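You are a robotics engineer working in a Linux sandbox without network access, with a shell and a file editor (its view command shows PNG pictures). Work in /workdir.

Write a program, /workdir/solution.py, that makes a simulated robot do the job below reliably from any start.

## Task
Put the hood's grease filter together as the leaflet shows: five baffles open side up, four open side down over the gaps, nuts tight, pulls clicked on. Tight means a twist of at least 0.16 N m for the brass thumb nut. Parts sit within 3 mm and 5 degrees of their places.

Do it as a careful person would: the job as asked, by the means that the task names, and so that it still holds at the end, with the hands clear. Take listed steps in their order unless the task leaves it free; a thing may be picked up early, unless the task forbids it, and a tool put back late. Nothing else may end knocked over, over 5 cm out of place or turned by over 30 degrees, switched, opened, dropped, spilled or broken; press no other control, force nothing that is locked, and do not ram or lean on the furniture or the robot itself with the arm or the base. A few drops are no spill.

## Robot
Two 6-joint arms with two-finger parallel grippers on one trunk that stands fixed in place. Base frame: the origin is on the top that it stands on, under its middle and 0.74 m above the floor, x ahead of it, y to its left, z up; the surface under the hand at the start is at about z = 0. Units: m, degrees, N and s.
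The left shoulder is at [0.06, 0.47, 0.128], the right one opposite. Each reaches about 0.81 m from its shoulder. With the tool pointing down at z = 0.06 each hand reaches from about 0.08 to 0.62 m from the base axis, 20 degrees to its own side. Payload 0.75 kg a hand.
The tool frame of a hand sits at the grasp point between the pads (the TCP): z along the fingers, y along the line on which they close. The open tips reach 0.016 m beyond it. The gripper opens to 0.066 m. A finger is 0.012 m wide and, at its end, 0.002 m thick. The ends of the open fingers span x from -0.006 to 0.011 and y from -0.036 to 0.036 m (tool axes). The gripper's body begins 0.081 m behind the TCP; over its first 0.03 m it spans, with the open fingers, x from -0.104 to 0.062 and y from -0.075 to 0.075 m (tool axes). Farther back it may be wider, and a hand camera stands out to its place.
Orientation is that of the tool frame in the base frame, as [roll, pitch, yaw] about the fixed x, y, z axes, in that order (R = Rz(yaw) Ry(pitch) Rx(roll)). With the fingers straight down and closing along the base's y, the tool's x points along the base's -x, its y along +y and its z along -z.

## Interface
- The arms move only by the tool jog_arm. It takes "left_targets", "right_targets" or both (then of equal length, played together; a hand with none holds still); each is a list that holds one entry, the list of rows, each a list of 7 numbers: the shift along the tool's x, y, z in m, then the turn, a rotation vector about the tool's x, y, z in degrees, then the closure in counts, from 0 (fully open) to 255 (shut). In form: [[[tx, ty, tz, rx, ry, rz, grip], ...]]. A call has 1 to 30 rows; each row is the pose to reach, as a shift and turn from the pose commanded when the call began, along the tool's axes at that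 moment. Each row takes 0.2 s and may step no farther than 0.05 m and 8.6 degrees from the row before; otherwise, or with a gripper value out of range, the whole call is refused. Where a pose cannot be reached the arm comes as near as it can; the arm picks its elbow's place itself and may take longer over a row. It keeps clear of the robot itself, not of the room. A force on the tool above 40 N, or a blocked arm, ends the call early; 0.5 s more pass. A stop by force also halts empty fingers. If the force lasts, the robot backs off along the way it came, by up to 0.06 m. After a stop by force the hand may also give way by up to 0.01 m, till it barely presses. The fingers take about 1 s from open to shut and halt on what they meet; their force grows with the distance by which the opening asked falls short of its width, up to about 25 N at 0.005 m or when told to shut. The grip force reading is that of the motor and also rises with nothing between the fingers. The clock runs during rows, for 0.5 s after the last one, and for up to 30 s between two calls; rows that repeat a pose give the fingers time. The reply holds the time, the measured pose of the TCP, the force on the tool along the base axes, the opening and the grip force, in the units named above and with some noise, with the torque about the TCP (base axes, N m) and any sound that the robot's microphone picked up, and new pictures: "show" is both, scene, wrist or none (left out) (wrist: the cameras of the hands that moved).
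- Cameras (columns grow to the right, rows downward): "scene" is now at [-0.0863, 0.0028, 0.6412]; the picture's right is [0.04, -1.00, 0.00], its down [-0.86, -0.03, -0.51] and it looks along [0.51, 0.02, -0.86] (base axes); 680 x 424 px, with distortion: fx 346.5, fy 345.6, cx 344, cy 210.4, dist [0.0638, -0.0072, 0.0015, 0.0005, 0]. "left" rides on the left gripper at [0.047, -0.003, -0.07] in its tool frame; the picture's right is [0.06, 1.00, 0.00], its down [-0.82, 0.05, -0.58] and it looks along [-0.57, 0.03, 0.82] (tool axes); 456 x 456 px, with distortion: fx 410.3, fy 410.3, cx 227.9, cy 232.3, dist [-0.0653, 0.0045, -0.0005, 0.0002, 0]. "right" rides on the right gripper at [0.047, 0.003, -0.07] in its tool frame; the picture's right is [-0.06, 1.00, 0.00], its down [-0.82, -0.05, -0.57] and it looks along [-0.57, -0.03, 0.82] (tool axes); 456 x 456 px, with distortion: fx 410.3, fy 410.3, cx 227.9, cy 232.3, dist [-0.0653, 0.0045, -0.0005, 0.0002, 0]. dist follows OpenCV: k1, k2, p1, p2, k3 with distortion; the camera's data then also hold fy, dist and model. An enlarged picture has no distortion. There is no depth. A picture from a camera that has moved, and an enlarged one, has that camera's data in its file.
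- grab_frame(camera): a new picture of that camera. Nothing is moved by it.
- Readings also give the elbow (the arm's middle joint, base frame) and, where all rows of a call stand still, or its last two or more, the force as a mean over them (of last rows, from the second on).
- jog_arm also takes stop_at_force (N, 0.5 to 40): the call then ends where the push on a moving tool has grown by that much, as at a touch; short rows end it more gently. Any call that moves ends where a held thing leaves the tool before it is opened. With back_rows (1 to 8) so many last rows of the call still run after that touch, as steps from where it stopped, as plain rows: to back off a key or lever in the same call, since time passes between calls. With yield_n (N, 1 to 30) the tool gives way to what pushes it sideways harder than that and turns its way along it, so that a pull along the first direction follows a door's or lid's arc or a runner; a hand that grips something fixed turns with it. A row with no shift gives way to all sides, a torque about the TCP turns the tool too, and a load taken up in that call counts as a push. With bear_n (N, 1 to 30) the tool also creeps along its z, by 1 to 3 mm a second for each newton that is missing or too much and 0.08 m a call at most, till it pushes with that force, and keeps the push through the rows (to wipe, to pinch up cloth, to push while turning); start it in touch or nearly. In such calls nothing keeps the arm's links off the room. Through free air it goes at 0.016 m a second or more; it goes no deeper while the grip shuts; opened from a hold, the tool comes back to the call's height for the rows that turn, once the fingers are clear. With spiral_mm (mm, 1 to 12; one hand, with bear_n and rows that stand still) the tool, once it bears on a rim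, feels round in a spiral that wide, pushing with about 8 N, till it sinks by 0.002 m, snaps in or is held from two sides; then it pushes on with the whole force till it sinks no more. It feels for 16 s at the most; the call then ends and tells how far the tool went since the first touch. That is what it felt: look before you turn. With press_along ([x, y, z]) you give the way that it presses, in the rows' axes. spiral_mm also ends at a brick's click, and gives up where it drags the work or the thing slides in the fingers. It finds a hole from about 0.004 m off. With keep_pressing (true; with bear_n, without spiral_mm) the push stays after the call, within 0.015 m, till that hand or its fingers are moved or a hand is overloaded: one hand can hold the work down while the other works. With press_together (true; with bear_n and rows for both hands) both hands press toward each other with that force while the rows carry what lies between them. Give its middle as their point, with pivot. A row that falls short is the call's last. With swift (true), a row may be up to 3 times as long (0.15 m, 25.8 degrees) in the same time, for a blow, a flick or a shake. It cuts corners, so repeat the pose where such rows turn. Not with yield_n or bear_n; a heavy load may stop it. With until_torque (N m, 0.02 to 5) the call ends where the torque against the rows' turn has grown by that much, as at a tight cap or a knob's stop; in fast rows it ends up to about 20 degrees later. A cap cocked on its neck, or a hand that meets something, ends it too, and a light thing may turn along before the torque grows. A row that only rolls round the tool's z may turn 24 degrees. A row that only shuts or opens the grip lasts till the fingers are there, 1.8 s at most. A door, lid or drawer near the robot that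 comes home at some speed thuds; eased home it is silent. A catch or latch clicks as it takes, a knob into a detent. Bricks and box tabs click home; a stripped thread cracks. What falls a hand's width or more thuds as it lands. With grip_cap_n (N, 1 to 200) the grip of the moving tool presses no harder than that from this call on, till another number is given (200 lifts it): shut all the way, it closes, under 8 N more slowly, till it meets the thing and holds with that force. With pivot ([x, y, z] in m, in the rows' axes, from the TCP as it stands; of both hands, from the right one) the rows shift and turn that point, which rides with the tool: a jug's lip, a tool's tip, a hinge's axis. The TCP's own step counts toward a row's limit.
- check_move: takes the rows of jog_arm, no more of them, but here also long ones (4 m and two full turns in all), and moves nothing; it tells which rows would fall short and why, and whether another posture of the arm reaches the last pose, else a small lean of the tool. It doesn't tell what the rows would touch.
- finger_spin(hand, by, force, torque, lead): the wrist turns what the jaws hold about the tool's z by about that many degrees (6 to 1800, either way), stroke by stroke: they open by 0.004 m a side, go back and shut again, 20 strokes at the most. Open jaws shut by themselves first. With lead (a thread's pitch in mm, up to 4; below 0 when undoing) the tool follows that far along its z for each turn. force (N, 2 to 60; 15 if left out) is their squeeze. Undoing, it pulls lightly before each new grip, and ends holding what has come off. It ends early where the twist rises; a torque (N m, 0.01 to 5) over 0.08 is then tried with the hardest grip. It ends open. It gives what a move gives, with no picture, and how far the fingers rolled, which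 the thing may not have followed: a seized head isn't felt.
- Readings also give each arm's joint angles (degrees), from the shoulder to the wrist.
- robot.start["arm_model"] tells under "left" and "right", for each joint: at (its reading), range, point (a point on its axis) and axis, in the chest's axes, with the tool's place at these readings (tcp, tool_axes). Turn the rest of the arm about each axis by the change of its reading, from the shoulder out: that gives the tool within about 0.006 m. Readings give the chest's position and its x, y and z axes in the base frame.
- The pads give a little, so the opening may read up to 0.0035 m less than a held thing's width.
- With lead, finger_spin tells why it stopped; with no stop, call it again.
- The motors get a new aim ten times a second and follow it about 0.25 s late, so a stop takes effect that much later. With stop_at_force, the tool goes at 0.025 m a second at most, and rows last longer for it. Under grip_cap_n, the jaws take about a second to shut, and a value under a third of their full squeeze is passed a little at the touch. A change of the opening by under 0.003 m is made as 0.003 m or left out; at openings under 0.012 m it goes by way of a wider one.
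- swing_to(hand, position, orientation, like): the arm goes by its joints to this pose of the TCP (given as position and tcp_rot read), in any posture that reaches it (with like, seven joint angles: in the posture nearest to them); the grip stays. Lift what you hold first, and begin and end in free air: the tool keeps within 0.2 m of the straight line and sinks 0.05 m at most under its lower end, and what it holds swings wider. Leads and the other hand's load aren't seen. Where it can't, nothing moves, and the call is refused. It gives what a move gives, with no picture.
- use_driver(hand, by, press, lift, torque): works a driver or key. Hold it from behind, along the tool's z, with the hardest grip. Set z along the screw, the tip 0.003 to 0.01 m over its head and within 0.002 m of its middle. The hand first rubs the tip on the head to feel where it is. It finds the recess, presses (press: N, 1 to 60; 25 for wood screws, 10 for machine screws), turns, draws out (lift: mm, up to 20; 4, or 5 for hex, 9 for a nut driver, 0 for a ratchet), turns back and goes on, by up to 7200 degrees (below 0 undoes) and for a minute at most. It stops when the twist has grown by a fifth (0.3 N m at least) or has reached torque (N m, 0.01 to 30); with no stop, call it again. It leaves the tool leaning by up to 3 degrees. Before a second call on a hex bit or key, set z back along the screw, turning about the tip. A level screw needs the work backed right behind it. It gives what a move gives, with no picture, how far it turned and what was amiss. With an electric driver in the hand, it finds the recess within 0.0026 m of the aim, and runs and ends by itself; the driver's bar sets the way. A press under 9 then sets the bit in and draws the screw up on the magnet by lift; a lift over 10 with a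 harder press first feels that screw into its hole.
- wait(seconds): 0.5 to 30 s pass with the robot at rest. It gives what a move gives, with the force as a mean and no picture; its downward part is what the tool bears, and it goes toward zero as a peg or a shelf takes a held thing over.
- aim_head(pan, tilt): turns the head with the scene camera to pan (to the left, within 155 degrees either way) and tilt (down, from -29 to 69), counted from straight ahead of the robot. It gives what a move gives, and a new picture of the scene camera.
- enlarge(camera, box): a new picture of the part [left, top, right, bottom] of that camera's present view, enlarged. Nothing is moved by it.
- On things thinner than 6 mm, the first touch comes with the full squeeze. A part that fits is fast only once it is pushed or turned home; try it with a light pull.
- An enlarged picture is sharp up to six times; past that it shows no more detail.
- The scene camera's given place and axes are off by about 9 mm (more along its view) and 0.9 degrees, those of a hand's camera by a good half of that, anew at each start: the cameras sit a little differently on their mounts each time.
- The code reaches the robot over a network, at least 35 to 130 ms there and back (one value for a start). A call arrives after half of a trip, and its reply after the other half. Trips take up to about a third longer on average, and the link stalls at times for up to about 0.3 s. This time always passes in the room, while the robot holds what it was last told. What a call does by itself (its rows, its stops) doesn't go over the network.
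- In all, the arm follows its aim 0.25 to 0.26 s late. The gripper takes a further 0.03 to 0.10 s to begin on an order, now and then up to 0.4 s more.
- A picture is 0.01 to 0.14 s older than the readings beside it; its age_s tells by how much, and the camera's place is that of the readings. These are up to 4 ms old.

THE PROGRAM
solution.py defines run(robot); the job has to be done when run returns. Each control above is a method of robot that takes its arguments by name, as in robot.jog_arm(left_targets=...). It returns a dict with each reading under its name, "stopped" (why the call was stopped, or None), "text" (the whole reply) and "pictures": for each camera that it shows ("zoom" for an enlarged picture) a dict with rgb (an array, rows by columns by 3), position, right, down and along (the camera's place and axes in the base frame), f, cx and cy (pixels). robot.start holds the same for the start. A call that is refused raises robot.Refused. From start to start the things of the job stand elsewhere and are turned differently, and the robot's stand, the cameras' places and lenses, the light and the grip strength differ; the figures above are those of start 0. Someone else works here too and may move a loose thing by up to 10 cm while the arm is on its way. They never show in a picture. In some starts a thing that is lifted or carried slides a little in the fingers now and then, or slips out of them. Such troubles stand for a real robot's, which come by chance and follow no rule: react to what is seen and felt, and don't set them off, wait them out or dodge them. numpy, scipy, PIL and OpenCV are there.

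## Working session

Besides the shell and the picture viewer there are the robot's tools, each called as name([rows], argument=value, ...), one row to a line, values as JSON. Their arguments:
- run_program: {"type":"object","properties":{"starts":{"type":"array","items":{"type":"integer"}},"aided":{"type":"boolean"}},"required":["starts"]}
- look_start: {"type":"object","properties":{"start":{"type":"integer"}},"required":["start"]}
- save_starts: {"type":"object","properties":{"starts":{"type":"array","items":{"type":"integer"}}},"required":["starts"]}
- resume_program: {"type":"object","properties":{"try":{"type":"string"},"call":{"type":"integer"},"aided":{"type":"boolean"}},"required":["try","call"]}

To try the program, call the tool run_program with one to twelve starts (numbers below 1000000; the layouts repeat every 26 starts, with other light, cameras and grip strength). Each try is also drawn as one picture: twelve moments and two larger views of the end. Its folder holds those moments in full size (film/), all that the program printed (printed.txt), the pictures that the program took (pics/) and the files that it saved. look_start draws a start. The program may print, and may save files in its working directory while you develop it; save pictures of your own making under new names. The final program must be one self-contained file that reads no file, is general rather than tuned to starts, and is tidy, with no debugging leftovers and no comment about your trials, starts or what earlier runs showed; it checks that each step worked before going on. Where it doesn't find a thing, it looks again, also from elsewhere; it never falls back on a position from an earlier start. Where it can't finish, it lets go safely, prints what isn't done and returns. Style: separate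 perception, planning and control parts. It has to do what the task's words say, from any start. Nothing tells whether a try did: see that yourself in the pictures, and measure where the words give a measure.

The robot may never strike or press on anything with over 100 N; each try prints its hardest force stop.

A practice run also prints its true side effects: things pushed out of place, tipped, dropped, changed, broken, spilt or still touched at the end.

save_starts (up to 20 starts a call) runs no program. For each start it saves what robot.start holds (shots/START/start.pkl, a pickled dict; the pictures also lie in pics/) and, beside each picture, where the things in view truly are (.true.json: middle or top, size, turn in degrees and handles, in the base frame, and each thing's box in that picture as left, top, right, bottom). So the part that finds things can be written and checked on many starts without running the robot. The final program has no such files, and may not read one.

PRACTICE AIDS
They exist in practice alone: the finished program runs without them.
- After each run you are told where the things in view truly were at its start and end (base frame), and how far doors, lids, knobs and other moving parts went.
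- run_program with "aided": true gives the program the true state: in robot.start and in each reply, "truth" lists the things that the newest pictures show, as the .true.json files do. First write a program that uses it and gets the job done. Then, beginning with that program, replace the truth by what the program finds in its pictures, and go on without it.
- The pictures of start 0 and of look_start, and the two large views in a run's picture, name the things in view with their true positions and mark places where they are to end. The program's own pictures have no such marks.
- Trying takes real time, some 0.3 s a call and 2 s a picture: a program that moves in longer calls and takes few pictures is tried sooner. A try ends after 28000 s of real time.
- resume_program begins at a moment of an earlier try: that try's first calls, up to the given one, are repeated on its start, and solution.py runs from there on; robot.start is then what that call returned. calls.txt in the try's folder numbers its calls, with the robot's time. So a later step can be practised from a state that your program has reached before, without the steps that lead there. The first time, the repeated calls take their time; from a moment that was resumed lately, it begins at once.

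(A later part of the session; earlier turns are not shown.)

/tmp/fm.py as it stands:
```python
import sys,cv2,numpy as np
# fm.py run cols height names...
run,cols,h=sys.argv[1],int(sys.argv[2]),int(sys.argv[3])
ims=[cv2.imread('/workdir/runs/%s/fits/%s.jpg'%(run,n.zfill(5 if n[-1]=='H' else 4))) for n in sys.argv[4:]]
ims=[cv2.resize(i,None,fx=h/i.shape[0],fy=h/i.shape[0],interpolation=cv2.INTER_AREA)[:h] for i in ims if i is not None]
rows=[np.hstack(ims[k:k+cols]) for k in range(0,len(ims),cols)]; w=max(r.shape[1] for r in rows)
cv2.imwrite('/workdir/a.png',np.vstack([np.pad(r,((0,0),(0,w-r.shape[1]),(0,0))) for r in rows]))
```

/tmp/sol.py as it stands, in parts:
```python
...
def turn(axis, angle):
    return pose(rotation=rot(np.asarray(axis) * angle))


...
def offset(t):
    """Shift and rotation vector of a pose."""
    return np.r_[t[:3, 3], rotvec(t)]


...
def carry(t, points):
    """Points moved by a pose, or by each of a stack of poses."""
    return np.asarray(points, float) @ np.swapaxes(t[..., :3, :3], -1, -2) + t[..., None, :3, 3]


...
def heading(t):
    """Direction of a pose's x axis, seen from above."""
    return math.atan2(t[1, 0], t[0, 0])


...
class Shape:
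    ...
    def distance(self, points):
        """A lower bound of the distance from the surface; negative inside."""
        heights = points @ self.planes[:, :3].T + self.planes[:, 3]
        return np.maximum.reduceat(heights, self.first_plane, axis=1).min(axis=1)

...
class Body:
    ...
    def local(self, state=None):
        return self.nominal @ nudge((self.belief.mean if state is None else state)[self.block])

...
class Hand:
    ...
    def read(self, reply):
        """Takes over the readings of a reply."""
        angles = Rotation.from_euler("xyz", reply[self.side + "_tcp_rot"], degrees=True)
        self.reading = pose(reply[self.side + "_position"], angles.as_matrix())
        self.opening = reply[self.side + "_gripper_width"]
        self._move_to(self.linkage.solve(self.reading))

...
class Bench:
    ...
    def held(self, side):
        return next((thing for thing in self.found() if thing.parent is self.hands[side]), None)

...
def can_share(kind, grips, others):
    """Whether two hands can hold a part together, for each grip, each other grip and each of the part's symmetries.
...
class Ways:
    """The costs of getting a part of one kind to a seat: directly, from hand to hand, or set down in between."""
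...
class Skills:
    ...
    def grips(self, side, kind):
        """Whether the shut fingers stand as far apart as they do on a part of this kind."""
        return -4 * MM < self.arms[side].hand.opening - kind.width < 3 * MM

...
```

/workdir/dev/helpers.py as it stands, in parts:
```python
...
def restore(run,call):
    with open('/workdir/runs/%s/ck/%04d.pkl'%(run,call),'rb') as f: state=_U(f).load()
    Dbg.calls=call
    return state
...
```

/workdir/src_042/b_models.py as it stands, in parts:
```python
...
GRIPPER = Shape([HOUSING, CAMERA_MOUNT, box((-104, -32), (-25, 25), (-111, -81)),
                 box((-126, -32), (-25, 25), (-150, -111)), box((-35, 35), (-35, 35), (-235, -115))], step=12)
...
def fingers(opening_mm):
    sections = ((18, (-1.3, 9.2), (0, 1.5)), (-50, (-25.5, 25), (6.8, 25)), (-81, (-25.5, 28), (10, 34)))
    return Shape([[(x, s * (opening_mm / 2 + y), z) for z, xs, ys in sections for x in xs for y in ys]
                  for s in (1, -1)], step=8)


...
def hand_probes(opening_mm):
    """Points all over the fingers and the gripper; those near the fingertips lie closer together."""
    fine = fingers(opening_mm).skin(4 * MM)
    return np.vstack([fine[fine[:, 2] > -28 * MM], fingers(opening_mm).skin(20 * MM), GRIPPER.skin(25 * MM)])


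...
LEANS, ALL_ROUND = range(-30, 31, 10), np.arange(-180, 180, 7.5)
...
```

```bash
cd /workdir; grep -n "PICK\|SETBACK\|MOVE\|thing clamp" runs/042_start264/log.txt | grep -A60 "thing clamp" | grep -v "baffle" | cut -c1-200 | tail -42; grep -n "PICK pull\|SETBACK\|MOVE\|thing pull" runs/042_start270/log.txt | tail -22 | cut -c1-200
```

```text
194:[97 65s]   thing clamp bar (448 302 18.3 yaw 90.6 tilt 0.3)
195:[97 65s]   thing clamp bar (454 -350 18.0 yaw 90.0 tilt 0.7)
230:[105 197s] MOVE seat right (334 -31 11.0 yaw 2.6 tilt 0.0) held [ 5.  -0.  13.   0.3 -0.   0. ] 0.8s
288:[132 235s] MOVE seat left (331 17 11.0 yaw 2.6 tilt 0.0) held [ 4.5 -0.2 12.  -0.1 -0.1  0. ] 0.8s
335:[153 264s] MOVE seat left (329 64 11.0 yaw 2.6 tilt 0.0) held [ 4.1 -0.1 12.6 -0.2 -0.2 -0. ] 0.5s
389:[177 293s] MOVE pass left (300 -3 166.4 yaw -177.9 tilt 85.8) held [  11.2   -0.2  -12.2    0.  -179.7    0.3] then [19.  0. 13.  0. -0.  0.] 0.6s
406:[190 318s] MOVE seat right (335 -79 11.0 yaw 2.5 tilt 0.0) held [20.   0.1 12.8 -0.1 -0.1 -0.1] 0.6s
459:[215 354s] MOVE pass left (300 -3 166.4 yaw -177.9 tilt 85.8) held [  11.4   -0.2  -12.1    0.2 -179.6    0.4] then [19.  0. 13.  0. -0.  0.] 1.3s
476:[228 378s] MOVE seat right (337 -127 11.0 yaw 2.5 tilt 0.1) held [18.3  0.1 12.9 -0.1 -0.2 -0.1] 0.5s
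538:[255 411s] MOVE seat right (332 -8 17.0 yaw -177.4 tilt 179.9) held [  -5.3    0.1  -13.3    0.1 -179.6   -0.3] 0.4s
591:[279 439s] MOVE seat right (335 -56 17.0 yaw -177.4 tilt 179.9) held [  -3.9    0.1  -11.    -0.1 -179.6    0.3] 1.0s
652:[306 468s] MOVE seat right (337 -104 17.0 yaw -177.3 tilt 179.9) held [  -4.5    0.1  -12.5    0.5 -179.4   -0.2] 0.7s
698:[328 497s] MOVE seat left (330 40 16.9 yaw -177.3 tilt 179.9) held [  -3.7   -0.1  -12.6    0.2 -179.5    0. ] 0.4s
742:[345 514s] PICK clamp bar play 14 [121.   0.] right (454 -351 18.1 yaw 90.2 tilt 0.7) grip [-8.   0.  13.5 -0.  -0.  -0. ] 0.4s
745:[350 527s] SETBACK the clamp bar isn't where it was
755:[358 535s] PICK clamp bar play 14 [-121.    0.] left (445 302 18.6 yaw -89.0 tilt 0.4) grip [-10.4   0.   14.    0.  -10.    0. ] 0.4s
767:[367 550s] MOVE seat left (213 -37 31.1 yaw -87.4 tilt 0.0) held [-10.9  -0.1  13.   -0.1 -10.1  -0.1] 0.2s
806:[382 565s] PICK clamp bar play 14 [121.   0.] right (454 -351 18.0 yaw 90.2 tilt 0.7) grip [-8.   0.  13.5  0.  -0.   0. ] 0.3s
809:[387 578s] SETBACK the clamp bar isn't where it was
839:[404 586s] PICK clamp bar play 14 [121.   0.] right (453 -351 18.4 yaw 90.2 tilt 0.6) grip [-8.   0.  13.5 -0.  -0.   0. ] 0.2s
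842:[407 598s] SETBACK the clamp bar isn't where it was
868:[423 606s] PICK clamp bar play 14 [121.   0.] right (454 -351 18.0 yaw 90.2 tilt 0.7) grip [-8.   0.  13.5 -0.  -0.   0. ] 0.3s
871:[426 618s] SETBACK the clamp bar isn't where it was
1053:[488 733s] PICK clamp bar play 14 [121.   0.] right (451 -349 21.4 yaw 90.8 tilt 1.9) grip [-8.   0.  13.5  0.  -0.  -0. ] 0.3s
1056:[490 739s] SETBACK the clamp bar isn't where it was
1249:[548 843s] PICK clamp bar play 14 [121.   0.] left (462 310 13.8 yaw -89.6 tilt 3.7) grip [-12.9  -0.   14.1  -0.  -20.    0. ] 0.3s
1257:[554 855s] SETBACK the left hand missed the clamp bar
1467:[657 1050s] SETBACK no clamp bar is to be seen that can be taken and brought to its seat
1647:[742 1232s] SETBACK no clamp bar is to be seen that can be taken and brought to its seat
1817:[827 1413s] SETBACK no clamp bar is to be seen that can be taken and brought to its seat
1993:[912 1590s] SETBACK no clamp bar is to be seen that can be taken and brought to its seat
2176:[997 1768s] SETBACK no clamp bar is to be seen that can be taken and brought to its seat
2352:[1082 1947s] SETBACK no clamp bar is to be seen that can be taken and brought to its seat
763:[390 571s] MOVE seat right (332 -17 16.9 yaw -178.7 tilt 179.9) held [  -4.7    0.2  -13.3    0.1 -179.9    0. ] 0.5s
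812:[415 605s] SETBACK the left arm stopped: stopped in row 6 (left hand): the held thing left the tool; the commanded pose is now the measured one
833:[433 631s] MOVE seat right (209 52 31.1 yaw 91.2 tilt 0.1) held [-11.    0.3  14.6   0.  -11.2   0.2] 0.4s
884:[460 666s] MOVE seat left (452 58 30.9 yaw -88.7 tilt 0.1) held [-11.2  -0.   13.4   0.  -10.   -0.2] 0.2s
952:[493 705s] MOVE seat right (212 -48 47.0 yaw 61.3 tilt 0.1) held [ 3.4  0.3 13.5  0.1 -0.2 -0. ] 0.6s
1079:[578 839s] MOVE seat right (454 -43 46.8 yaw 46.2 tilt 0.1) held [ 1.7  0.2 13.5 -0.  -7.2 -0.1] 0.6s
1218:[667 983s] MOVE seat right (208 152 47.1 yaw -74.5 tilt 0.1) held [ 9.5  0.3 10.6 -0.  22.4  0.1] 0.6s
1359:[757 1133s] MOVE set down right (158 0 6.5 yaw -15.0 tilt 0.0) held [ 5.2  0.3 12.3  0.1  7.2 -0.1] 0.6s
1384:[776 1163s] MOVE seat left (449 154 46.8 yaw -44.5 tilt 0.1) held [ 5.9 -0.1 12.9  0.1  6.8 -0. ] 0.5s
1504:[852 1282s] PICK pull play 14 [   0. -135.] right (397 -352 23.0 yaw 15.0 tilt 1.8) grip [ 4.  0. 16.  0. -0.  0.] 1.3s
1516:[861 1298s] MOVE seat right (330 -82 43.0 yaw 60.5 tilt 0.1) held [ 4.8  0.2 13.2  0.4 -1.5  0. ] 0.5s
1564:[885 1322s] PICK pull play 14 [  0. 135.] right (195 -353 12.4 yaw -176.0 tilt 96.1) grip [  7.5   0.   -4.    0.  120.    0. ] 1.1s
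1576:[893 1332s] SETBACK there is no way on with the pull in the right hand
1579:[894 1334s] SETBACK there is no way on with the pull in the right hand
1582:[895 1336s] SETBACK there is no place to set the pull down
1585:[896 1337s] SETBACK there is no way on with the pull in the right hand
1588:[897 1339s] SETBACK there is no place to set the pull down
1591:[898 1340s] SETBACK there is no way on with the pull in the right hand
1594:[899 1342s] SETBACK there is no place to set the pull down
1597:[900 1343s] SETBACK there is no way on with the pull in the right hand
1600:[901 1344s] SETBACK there is no place to set the pull down
1603:[902 1346s] SETBACK there is no way on with the pull in the right hand
```

```bash
cd /workdir; sed -n '742,746p;755,760p;806,810p;839,843p;868,872p;1053,1057p' runs/042_start264/log.txt | cut -c1-220; sed -n '1564,1577p' runs/042_start270/log.txt | cut -c1-220;  python3 /tmp/fm.py 042_start264 3 440 349 386 425 360 357H 489
```

```text
[345 514s] PICK clamp bar play 14 [121.   0.] right (454 -351 18.1 yaw 90.2 tilt 0.7) grip [-8.   0.  13.5 -0.  -0.  -0. ] 0.4s
[350 527s]   try clamp bar (454 -351 18.1 yaw 90.2 tilt 0.7)
[350 527s]     NO w bar 0.48/p0.39 ext 35 u 2.2 [ 1.7 -8.8  2.9 -0.1 -0.3  0.5] of 0.48/0 0.47/-0 (#0)
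[350 527s] SETBACK the clamp bar isn't where it was
[351 529s]   slid r 170 [-0.6 -1.6 -1.4 -0.3  0.5 -0.3] [ 0.  0. -4.]
[358 535s] PICK clamp bar play 14 [-121.    0.] left (445 302 18.6 yaw -89.0 tilt 0.4) grip [-10.4   0.   14.    0.  -10.    0. ] 0.4s
[361 543s]   try clamp bar (445 302 18.6 yaw -89.0 tilt 0.4)
[361 543s]     ok w bar 0.96/p0.92 ext 32 u 0.8 [ 1.2 -2.4  2.  -0.5 -0.6 -0.2] of 0.96/18 (#0)
[362 545s]   slid l 65 [-0.3  0.5  1.1  0.  -0.3  0.4] [0. 0. 3.]
[363 545s]     ok w bar 0.98/p0.99 ext 34 u 0.5 [ 0.3 -0.   0.4  0.1  0.2 -0. ] of 0.98/20 (#0)
[363 545s]   dq l [-0.11 -0.48  0.48  0.15 -0.45 -0.56] bias [ 0.02  0.09 -0.23  0.02  0.05  0.07]
[382 565s] PICK clamp bar play 14 [121.   0.] right (454 -351 18.0 yaw 90.2 tilt 0.7) grip [-8.   0.  13.5  0.  -0.   0. ] 0.3s
[387 578s]   try clamp bar (454 -351 18.0 yaw 90.2 tilt 0.7)
[387 578s]     NO w bar 0.47/p0.35 ext 34 u 2.2 [ 0.5 -8.9  2.8 -0.1 -0.1  0.4] of 0.46/-0 0.47/-0 (#1)
[387 578s] SETBACK the clamp bar isn't where it was
[388 580s]   slid r 169 [ 1.2 -0.3 -2.3 -0.2  0.3 -0.4] [ 0.  0. -4.]
[404 586s] PICK clamp bar play 14 [121.   0.] right (453 -351 18.4 yaw 90.2 tilt 0.6) grip [-8.   0.  13.5 -0.  -0.   0. ] 0.2s
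[407 598s]   try clamp bar (453 -351 18.4 yaw 90.2 tilt 0.6)
[407 598s]     NO w bar 0.49/p0.40 ext 34 u 2.2 [ 1.  -9.1  3.1 -0.3 -0.2  0.4] of 0.49/0 0.48/-0 (#0)
[407 598s] SETBACK the clamp bar isn't where it was
[408 600s]   slid r 170 [-1.3  0.7 -2.5 -0.3  0.2 -0.2] [ 1.  0. -4.]
[423 606s] PICK clamp bar play 14 [121.   0.] right (454 -351 18.0 yaw 90.2 tilt 0.7) grip [-8.   0.  13.5 -0.  -0.   0. ] 0.3s
[426 618s]   try clamp bar (454 -351 18.0 yaw 90.2 tilt 0.7)
[426 618s]     NO w bar 0.48/p0.39 ext 34 u 2.1 [ 2.  -8.8  2.8 -0.1 -0.4  0.5] of 0.48/0 0.47/-0 (#0)
[426 618s] SETBACK the clamp bar isn't where it was
[427 620s]   slid r 168 [-0.2 -0.8 -3.1 -0.3  0.5 -0.5] [ 0.  0. -4.]
[488 733s] PICK clamp bar play 14 [121.   0.] right (451 -349 21.4 yaw 90.8 tilt 1.9) grip [-8.   0.  13.5  0.  -0.  -0. ] 0.3s
[490 739s]   try clamp bar (451 -349 21.4 yaw 90.8 tilt 1.9)
[490 739s]     NO w bar 0.48/p0.38 ext 34 u 2.5 [ -0.6 -10.7   1.5   0.4   0.4  -0.1] of 0.48/-1 0.48/-1 (#1)
[490 739s] SETBACK the clamp bar isn't where it was
[491 741s]   slid r 174 [-1.1 -2.  -0.6 -0.2  0.2 -0.3] [-0. -0. -4.]
[885 1322s] PICK pull play 14 [  0. 135.] right (195 -353 12.4 yaw -176.0 tilt 96.1) grip [  7.5   0.   -4.    0.  120.    0. ] 1.1s
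[887 1326s]   try pull (195 -353 12.4 yaw -176.0 tilt 96.1)
[887 1326s]     ok w pull 0.62 ext 114 u 0.9 [-0.9 -0.6  1.6 -3.9  3.3 -5.5] of 0.62/27 0.64/19 (#0)
[888 1328s]   slid r 45 [ 1.   0.3 -0.3 -0.2  0.4  0.4] [0. 1. 3.]
[889 1328s]     ok w pull 0.64 ext 115 u 2.3 [-2.5  0.2  0.6 -0.1 -0.4  2.8] of 0.64/26 0.64/27 (#0)
[889 1328s]   dq r [ 0.1   0.66 -0.46 -0.18  0.36 -0.06] bias [-0.36 -0.01  0.27  0.15 -0.58 -0.22]
[890 1329s]   slid r 18 [ 2.2 -0.7  0.9 -0.2  0.3 -0.6] [ 5.  0. 15.]
[891 1330s]   open r 0 -> 22.4 [  3. -11.  21.] [ 2.1 -7.8  0.2 -1.5  0.2 -0.7]
[892 1332s]   slid r 105 [ 0.  -0.7  0.3 -0.3  0.2  0. ] [-0.  0. -3.]
[893 1332s]     NO w frame 0.00 ext 0 u 0.0 [0. 0. 0. 0. 0. 0.] of 0.00/-0 (#0)
[893 1332s]     ok w pull 0.72 ext 78 u 1.5 [ 0.1 -0.2 -1.5  0.4  7.9 -0. ] of 0.52/9 0.72/25 0.44/-0 (#1)
[893 1332s] CK real 3061 cpu 231 open [1]
[893 1332s] SETBACK there is no way on with the pull in the right hand
[894 1334s]   slid r 106 [ 0.4 -0.6  0.5 -0.3  0.1  0.1] [2. 0. 0.][ WARN:0@0.008] global loadsave.cpp:275 findDecoder imread_('/workdir/runs/042_start264/fits/0349.jpg'): can't open/read file: check file path/integrity
[ WARN:0@0.008] global loadsave.cpp:275 findDecoder imread_('/workdir/runs/042_start264/fits/0386.jpg'): can't open/read file: check file path/integrity
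[ WARN:0@0.008] global loadsave.cpp:275 findDecoder imread_('/workdir/runs/042_start264/fits/0425.jpg'): can't open/read file: check file path/integrity
[ WARN:0@0.008] global loadsave.cpp:275 findDecoder imread_('/workdir/runs/042_start264/fits/0360.jpg'): can't open/read file: check file path/integrity
[ WARN:0@0.008] global loadsave.cpp:275 findDecoder imread_('/workdir/runs/042_start264/fits/0357H.jpg'): can't open/read file: check file path/integrity
[ WARN:0@0.008] global loadsave.cpp:275 findDecoder imread_('/workdir/runs/042_start264/fits/0489.jpg'): can't open/read file: check file path/integrity
Traceback (most recent call last):
  File "/tmp/fm.py", line 6, in <module>
    rows=[np.hstack(ims[k:k+cols]) for k in range(0,len(ims),cols)]; w=max(r.shape[1] for r in rows)
                                                                       ~~~^^^^^^^^^^^^^^^^^^^^^^^^^^
ValueError: max() iterable argument is empty
```

View /workdir/a.png

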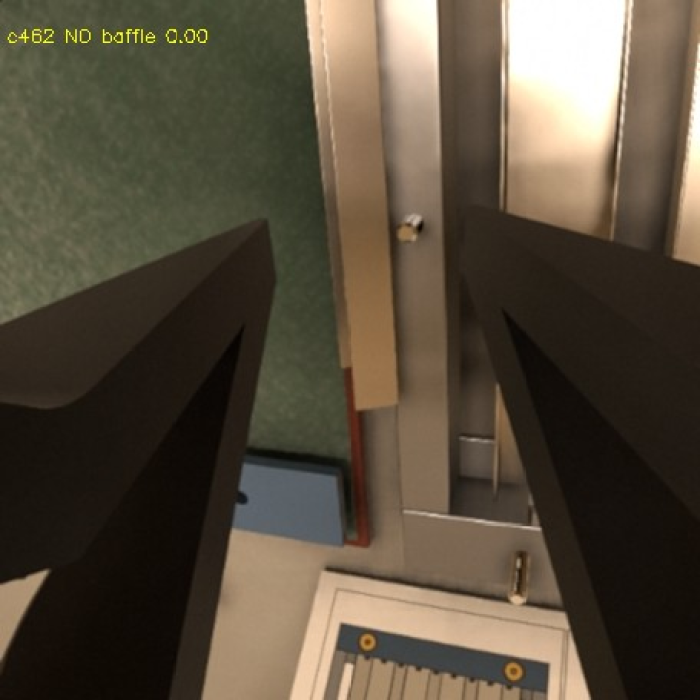

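```bash
cd /workdir; sed -n '745,754p' runs/042_start264/log.txt | cut -c1-200;  python3 /tmp/fm.py 042_start264 3 440 350 426 361 357H 490
```

```text
[350 527s] SETBACK the clamp bar isn't where it was
[351 529s]   slid r 170 [-0.6 -1.6 -1.4 -0.3  0.5 -0.3] [ 0.  0. -4.]
[351 529s] CK real 1425 cpu 189 open [2, 4, 2]
[354 535s]     ok H frame 0.84 ext 283 u 0.7 [-0.1 -0.  -0.   0.  -0.  -0. ] of 0.84/131 0.85/138 (#0)
[355 535s]     ok H nut 0.90 ext 85 u 0.6 [-0.   0.  -0.   0.2  0.4  0. ] of 0.90/44 (#0)
[356 535s]     ok H pull 0.90 ext 63 u 0.9 [-0.  -0.  -0.   0.4  0.6  0. ] of 0.90/32 (#0)
[357 535s]   cands clamp bar 0.84(456 -353 90) 0.66(454 -336 -88) 0.55(454 -318 90) 0.52(454 -303 -88) 0.51(456 -402 90) 0.48(417 -345 90) 0.46(337 -174 0) 0.43(313 -176 2) 0.41(313 -146 2)
[358 535s]   try clamp bar (455 -352 18.0 yaw 90.0 tilt 0.6)
[358 535s]     ok H bar 0.95/p0.85 ext 70 u 0.2 [ 1.1  0.9  0.  -0.3  0.   0.2] of 0.95/40 (#0)
[358 535s] CK real 1443 cpu 191 open [2, 4, 2][ WARN:0@0.012] global loadsave.cpp:275 findDecoder imread_('/workdir/runs/042_start264/fits/0357H.jpg'): can't open/read file: check file path/integrity
```

View /workdir/a.png

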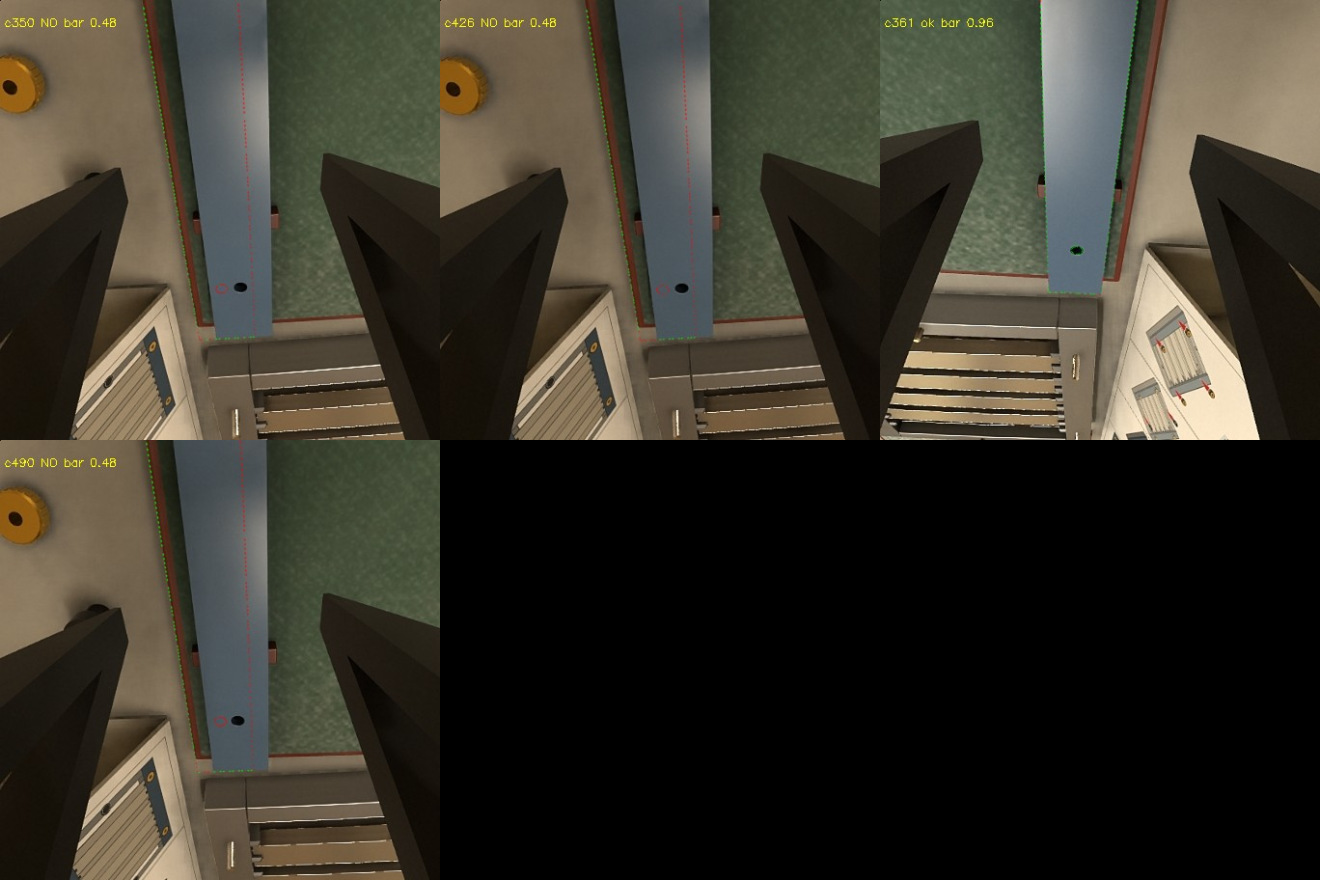

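```bash
cd /workdir/dev; export OMP_NUM_THREADS=1 OPENBLAS_NUM_THREADS=1; cat > /tmp/p1.py <<'EOF'
exec(open('/workdir/dev/bench.py').read().split("if __name__")[0])
job=restore('042_start270',893); pl=job.planner; side='right'; thing=job.bench.held(side); seat=job.seat
kind, grip = thing.kind, inv(thing.local())
print('held',mmd(offset(grip@turn(Y,math.pi))), grip[:3,:].round(3))
ways = Ways(job.bench, kind, np.array([*kind.grips, grip]))
options, at_seat = ways.to(seat)
print(options[side][:,-1])
taking = (ways.sharing[-1] + options[OTHER[side]].min(axis=0))[:-1]
for k in np.argsort(taking)[:14]:
    g=kind.grips[k]; print(ALL_ROUND[k],taking[k])
    probes = hand_probes(round((kind.width + WIDE_PLAY) / MM))
    for spin in kind.symmetries[can_share(kind, grip[None], g[None])[0, 0]]:
        points = carry(inv(grip) @ spin @ g, probes)
        print('   spin %.0f'%(heading(spin)/DEG),'finger %.1f'%(fingers(round(kind.width / MM)).distance(points).min()*1000),'body %.1f'%(GRIPPER.distance(points).min()*1000))
EOF
python3 /tmp/p1.py; sed -n '/^def hand_probes/,/^def /p;/^def fingers/,/^def /p' ../src/b_models.py; grep -n "PINCH\b.*=\|FINGER_" ../src/b_models.py | head; grep -n "^PULL\b\|^NUT\b" -A3 ../src/b_models.py
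```

```text
held [  8.8   0.2  -3.6  -0.2 112.4  -0.4] [[ 0.38  0.   -0.93  0.01]
 [ 0.01  1.    0.    0.  ]
 [ 0.93 -0.01  0.38 -0.  ]]
[1500.   1003.86 1003.84 1004.37 1003.72 1004.48 1003.57 1005.14 1003.01 1007.63]
0.0 1003.8604784071275
-7.5 1004.014713823553
7.5 1004.018890528575
-15.0 1004.4815281320324
15.0 1004.4897316466311
-22.5 1005.2606604592586
22.5 1005.2724715742249
30.0 1006.3662674221462
-30.0 1006.378657456138
37.5 1009.5481958567323
-37.5 1009.5958554893538
-180.0 1016.6977849191111
-172.5 1016.7134690250488
172.5 1016.7134690250488
def fingers(opening_mm):
    sections = ((18, (-1.3, 9.2), (0, 1.5)), (-50, (-25.5, 25), (6.8, 25)), (-81, (-25.5, 28), (10, 34)))
    return Shape([[(x, s * (opening_mm / 2 + y), z) for z, xs, ys in sections for x in xs for y in ys]
                  for s in (1, -1)], step=8)


@functools.cache
def finger_faces(opening_mm):
def hand_probes(opening_mm):
    """Points all over the fingers and the gripper; those near the fingertips lie closer together."""
    fine = fingers(opening_mm).skin(4 * MM)
    return np.vstack([fine[fine[:, 2] > -28 * MM], fingers(opening_mm).skin(20 * MM), GRIPPER.skin(25 * MM)])


HAND_CORNERS = np.vstack([HOUSING * MM, CAMERA_MOUNT * MM, fingers(40).corners])


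class Kind:
    """A sort of thing: its shape, the turns that leave it unchanged, how it can lie, and how it can be held.

    The first two `rests` are the likely ones; it is put down in one of the `lays`.
    A grip is the tool's pose in the part's axes; the fingers close along the part's y, over `width`.
    `ends` are the points by which a misfit is measured, and `outlines` the rectangles that it shows from above.
    """

    def __init__(self, name, count, shape, symmetries, rests, ends, outlines=(), width=0.0, mass=0.0, grips=(),
                 lays=(np.eye(4),)):
        self.name, self.count, self.shape, self.width, self.mass = name, count, shape, width * MM, mass
        self.symmetries, self.rests, self.grips, self.lays = np.array(symmetries), rests, np.array(grips), lays
        self.ends, self.outlines = np.array(ends) * MM, np.array(outlines) * MM
        self.is_round, self.is_long = not outlines, bool(outlines and mass)

    def resting(self, rest, x, y, level, yaw=0.0):
        """The pose in which it lies in this way on a level surface."""
        return flat(x, y, level - carry(rest, self.shape.corners)[:, 2].min(), yaw) @ rest


def grip_at(x, z, depth, approach_deg):
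52:FINGER_TIP = 18 * MM
53:FINGER_MIDDLE = 4 * MM
54:PINCH = np.array([FINGER_MIDDLE, 0, FINGER_TIP - 6 * MM])
105:            @ shift(-FINGER_MIDDLE, 0, depth * MM - FINGER_TIP))
35:NUT = Shape([lathe([(12.7, -3.2), (12.7, 5.5), (11.75, 6.5)]), lathe([(8, -6.5), (8, -3.2)])],
36-            holes=[(0, 0, 6.5, 3.2, 1), (0, 0, -6.5, 3.2, -1)])
37:PULL = Shape([lathe([(12.3, 1), (12.3, 9.5), (10, 12.3), (7, 13.6), (3, 14)]), lathe([(5.7, -3), (5.7, 1)]),
38-              lathe([(7.8, -14), (7.8, -8), (5.7, -3)])])
39-LEAFLET = Shape([[(x, y, z) for y in (-210, 210) for x, z in ((0, 0), (102, 279), (104, 0))]], step=6)
40-BACKDROP = Shape([[(x, y, z) for y in (-222, 222) for x, z in ((-10, 0), (95, 290), (170, 290), (170, 0))],
```

```bash
cd /workdir; grep -h "PICK pull\|PICK thumb" runs/04[02]_*/log.txt | grep -v "tilt [0-9]\.\|tilt 1[0-5]\." | cut -c1-170; for r in 042_start268 042_start269 042_start270 042_start263 042_start271; do echo $r; grep -B4 "SETBACK" runs/$r/log.txt | grep -v "CK \|slid" | cut -c1-190 | head -24; done
```

```text
[804 1267s] PICK thumb nut play 14 [-121.  100.] right (210 -563 11.3 yaw -27.6 tilt 57.2) grip [12.7 -0.   5.2 -0.  52.5 -0. ] 1.2s
[838 1252s] PICK pull play 14 [  0. 135.] right (193 -350 13.2 yaw -151.8 tilt 96.6) grip [  7.5   0.   -4.   -0.  120.    0. ] 0.7s
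[846 1262s] PICK pull play 14 [  0. 135.] right (194 -352 12.0 yaw -133.5 tilt 95.7) grip [  7.5  -0.   -4.   -0.  120.    0. ] 0.6s
[879 1297s] PICK pull play 14 [  0. 135.] right (193 -352 13.2 yaw -55.7 tilt 95.8) grip [ -11.5   -0.     3.    -0.  -120.    -0. ] 0.7s
[845 1232s] PICK pull play 14 [  0. 135.] right (267 -470 13.9 yaw -180.0 tilt 179.4) grip [ -4.  -0.  -6.   0. 180.  -0.] 1.2s
[885 1302s] PICK pull play 14 [  0. 135.] right (161 -70 14.2 yaw 180.0 tilt 179.5) grip [  -5.4   -0.    -5.4    0.  -172.5   -0. ] 0.9s
[869 1281s] PICK pull play 14 [  0. 135.] right (209 -437 14.0 yaw -165.1 tilt 179.2) grip [  -6.7    0.    -4.6   -0.  -165.    -0. ] 0.9s
[721 1103s] PICK thumb nut play 14 [-121.  100.] right (212 -562 11.7 yaw -10.1 tilt 57.6) grip [13.3  0.   3.5  0.  60.  -0. ] 0.7s
[842 1264s] PICK pull play 14 [  0. 135.] right (184 72 14.3 yaw -0.0 tilt 179.1) grip [ -1.   -0.   -6.7   0.  165.    0. ] 0.9s
[854 1295s] PICK pull play 14 [  0. 135.] right (184 72 14.4 yaw -0.0 tilt 177.5) grip [ -1.    0.   -6.7  -0.  165.    0. ] 0.8s
[866 1327s] PICK pull play 14 [  0. 135.] right (184 72 14.5 yaw -180.0 tilt 176.8) grip [  -5.4   -0.    -5.4    0.  -172.5    0. ] 0.8s
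[885 1322s] PICK pull play 14 [  0. 135.] right (195 -353 12.4 yaw -176.0 tilt 96.1) grip [  7.5   0.   -4.    0.  120.    0. ] 1.1s
[784 1190s] PICK pull play 14 [  0. 135.] right (264 -473 13.9 yaw -180.0 tilt 179.4) grip [ -4.  -0.  -6.   0. 180.  -0.] 1.2s
042_start268
[210 338s]   dq r [-0.01 -0.43 -0.13 -0.17  0.26  0.06] bias [ 0.03  0.04 -0.27  0.02  0.18 -0.1 ]
[212 340s]   open r 0 -> 0.0 [0. 1. 2.] [ 0.1 -0.2 -2.6 -0.2  0.1 -0.1]
--
[353 522s]   open r 0 -> 35.4 [-4. -2.  3.] [-1.2  0.8 -0.9  0.2  0.  -0.1]
[354 524s] STOPPED jog_arm stopped in row 6 (right hand): the held thing left the tool; the commanded pose is now the measured one
[354 524s] TEXT jog_arm ['stopped in row 6 (right hand): the held thing left the tool; the commanded pose is now the measured one']
--
[882 1358s]   dq l [ 0.22 -0.09  0.03  0.06  0.39 -0.05] bias [-0.03  0.02 -0.21  0.1  -0.02 -0.14]
[883 1358s]     ok w pull 0.60 ext 31 u 0.6 [ 0.1 -0.8  0.8 -0.  -0.1 -0. ] of 0.60/7 0.60/5 (#0)
[885 1360s]     NO w pull 0.68 ext 26 u 2.0 [ 0.5  1.1 -8.4  0.   0.2  0.1] of 0.46/2 0.68/5 (#1)
--
[919 1405s]     ok w frame 0.84 ext 117 u 0.5 [-0.  -0.1 -0.1  0.   0.   0.1] of 0.84/54 0.84/56 (#0)
[919 1405s]     ok H frame 0.84 ext 278 u 1.4 [ 0.6 -0.2 -0.  -0.   0.   0.1] of 0.84/127 0.86/137 (#0)
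[919 1405s]     ok w pull 0.50 ext 50 u 3.8 [-3.4 10.5 -3.6  3.5 -5.9 -2.6] of 0.35/-6 0.41/0 0.50/-4 (#2)
[919 1405s]     ok w pull 0.50 ext 50 u 3.8 [-3.4 10.5 -3.6  3.5 -5.9 -2.6] of 0.10/-11 0.39/-2 0.50/-4 (#2)
042_start269
[105 192s]   try baffle (330 77 16.0 yaw 179.9 tilt 0.0)
[105 192s]     NO w baffle 0.53/p0.78 ext 77 u 0.7 [ 1.7 -0.5  0.8 -0.1  0.   0.1] of 0.53/11 0.53/11 0.58/10 0.50/6 (#0)
--
[266 434s]   try baffle (331 -443 16.1 yaw 179.9 tilt 180.0)
[266 434s]     ok w baffle 0.99/p0.98 ext 38 u 0.4 [-0.2 -0.3 -0.3  0.  -0.  -0. ] of 0.99/23 0.36/-3 0.52/12 (#0)
[268 436s]     NO w baffle 0.43/p0.34 ext 40 u 2.8 [-0.1 11.4 -0.3  0.  -0.2 -0. ] of 0.30/-4 0.43/-4 (#1)
042_start270
[137 230s]   try baffle (161 -219 7.0 yaw 88.8 tilt 0.0)
[137 230s]     ok w baffle 0.82/p0.90 ext 87 u 0.7 [ 2.4 -1.6  1.1  0.  -0.  -0.1] of 0.82/38 0.71/11 0.72/10 (#0)
[139 232s]     NO w baffle 0.11/p0.11 ext 92 u 1.3 [ 0.1 -4.8 -0.3 -0.1  0.2  0.9] of 0.10/-26 0.11/-26 (#1)
--
[414 603s]   open l 0 -> 35.4 [1. 0. 6.] [ 0.4 -0.5  0.9 -0.1 -0.1  0. ]
[415 605s] STOPPED jog_arm stopped in row 6 (left hand): the held thing left the tool; the commanded pose is now the measured one
[415 605s] TEXT jog_arm ['stopped in row 6 (left hand): the held thing left the tool; the commanded pose is now the measured one']
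--
[893 1332s]     NO w frame 0.00 ext 0 u 0.0 [0. 0. 0. 0. 0. 0.] of 0.00/-0 (#0)
[893 1332s]     ok w pull 0.72 ext 78 u 1.5 [ 0.1 -0.2 -1.5  0.4  7.9 -0. ] of 0.52/9 0.72/25 0.44/-0 (#1)
042_start263
[437 628s]   try thumb nut (359 -480 6.5 yaw 0.0 tilt 0.5)
[437 628s]     ok w nut 0.86 ext 89 u 0.4 [ 0.2  0.9 -0.3 -0.1  0.   0. ] of 0.86/43 0.54/14 (#0)
[439 630s]     NO w nut 0.04 ext 96 u 0.3 [-0.2  0.1  0.  -0.   0.   0. ] of 0.04/-32 0.09/-34 (#0)
042_start271
[347 516s]   open r 0 -> 31.5 [ 0.  1. 11.] [-0.5 -0.4 -1.2 -0.2  0.1 -0.2]
[348 518s] STOPPED jog_arm stopped in row 5 (right hand): the held thing left the tool; the commanded pose is now the measured one
[348 518s] TEXT jog_arm ['stopped in row 5 (right hand): the held thing left the tool; the commanded pose is now the measured one']
```

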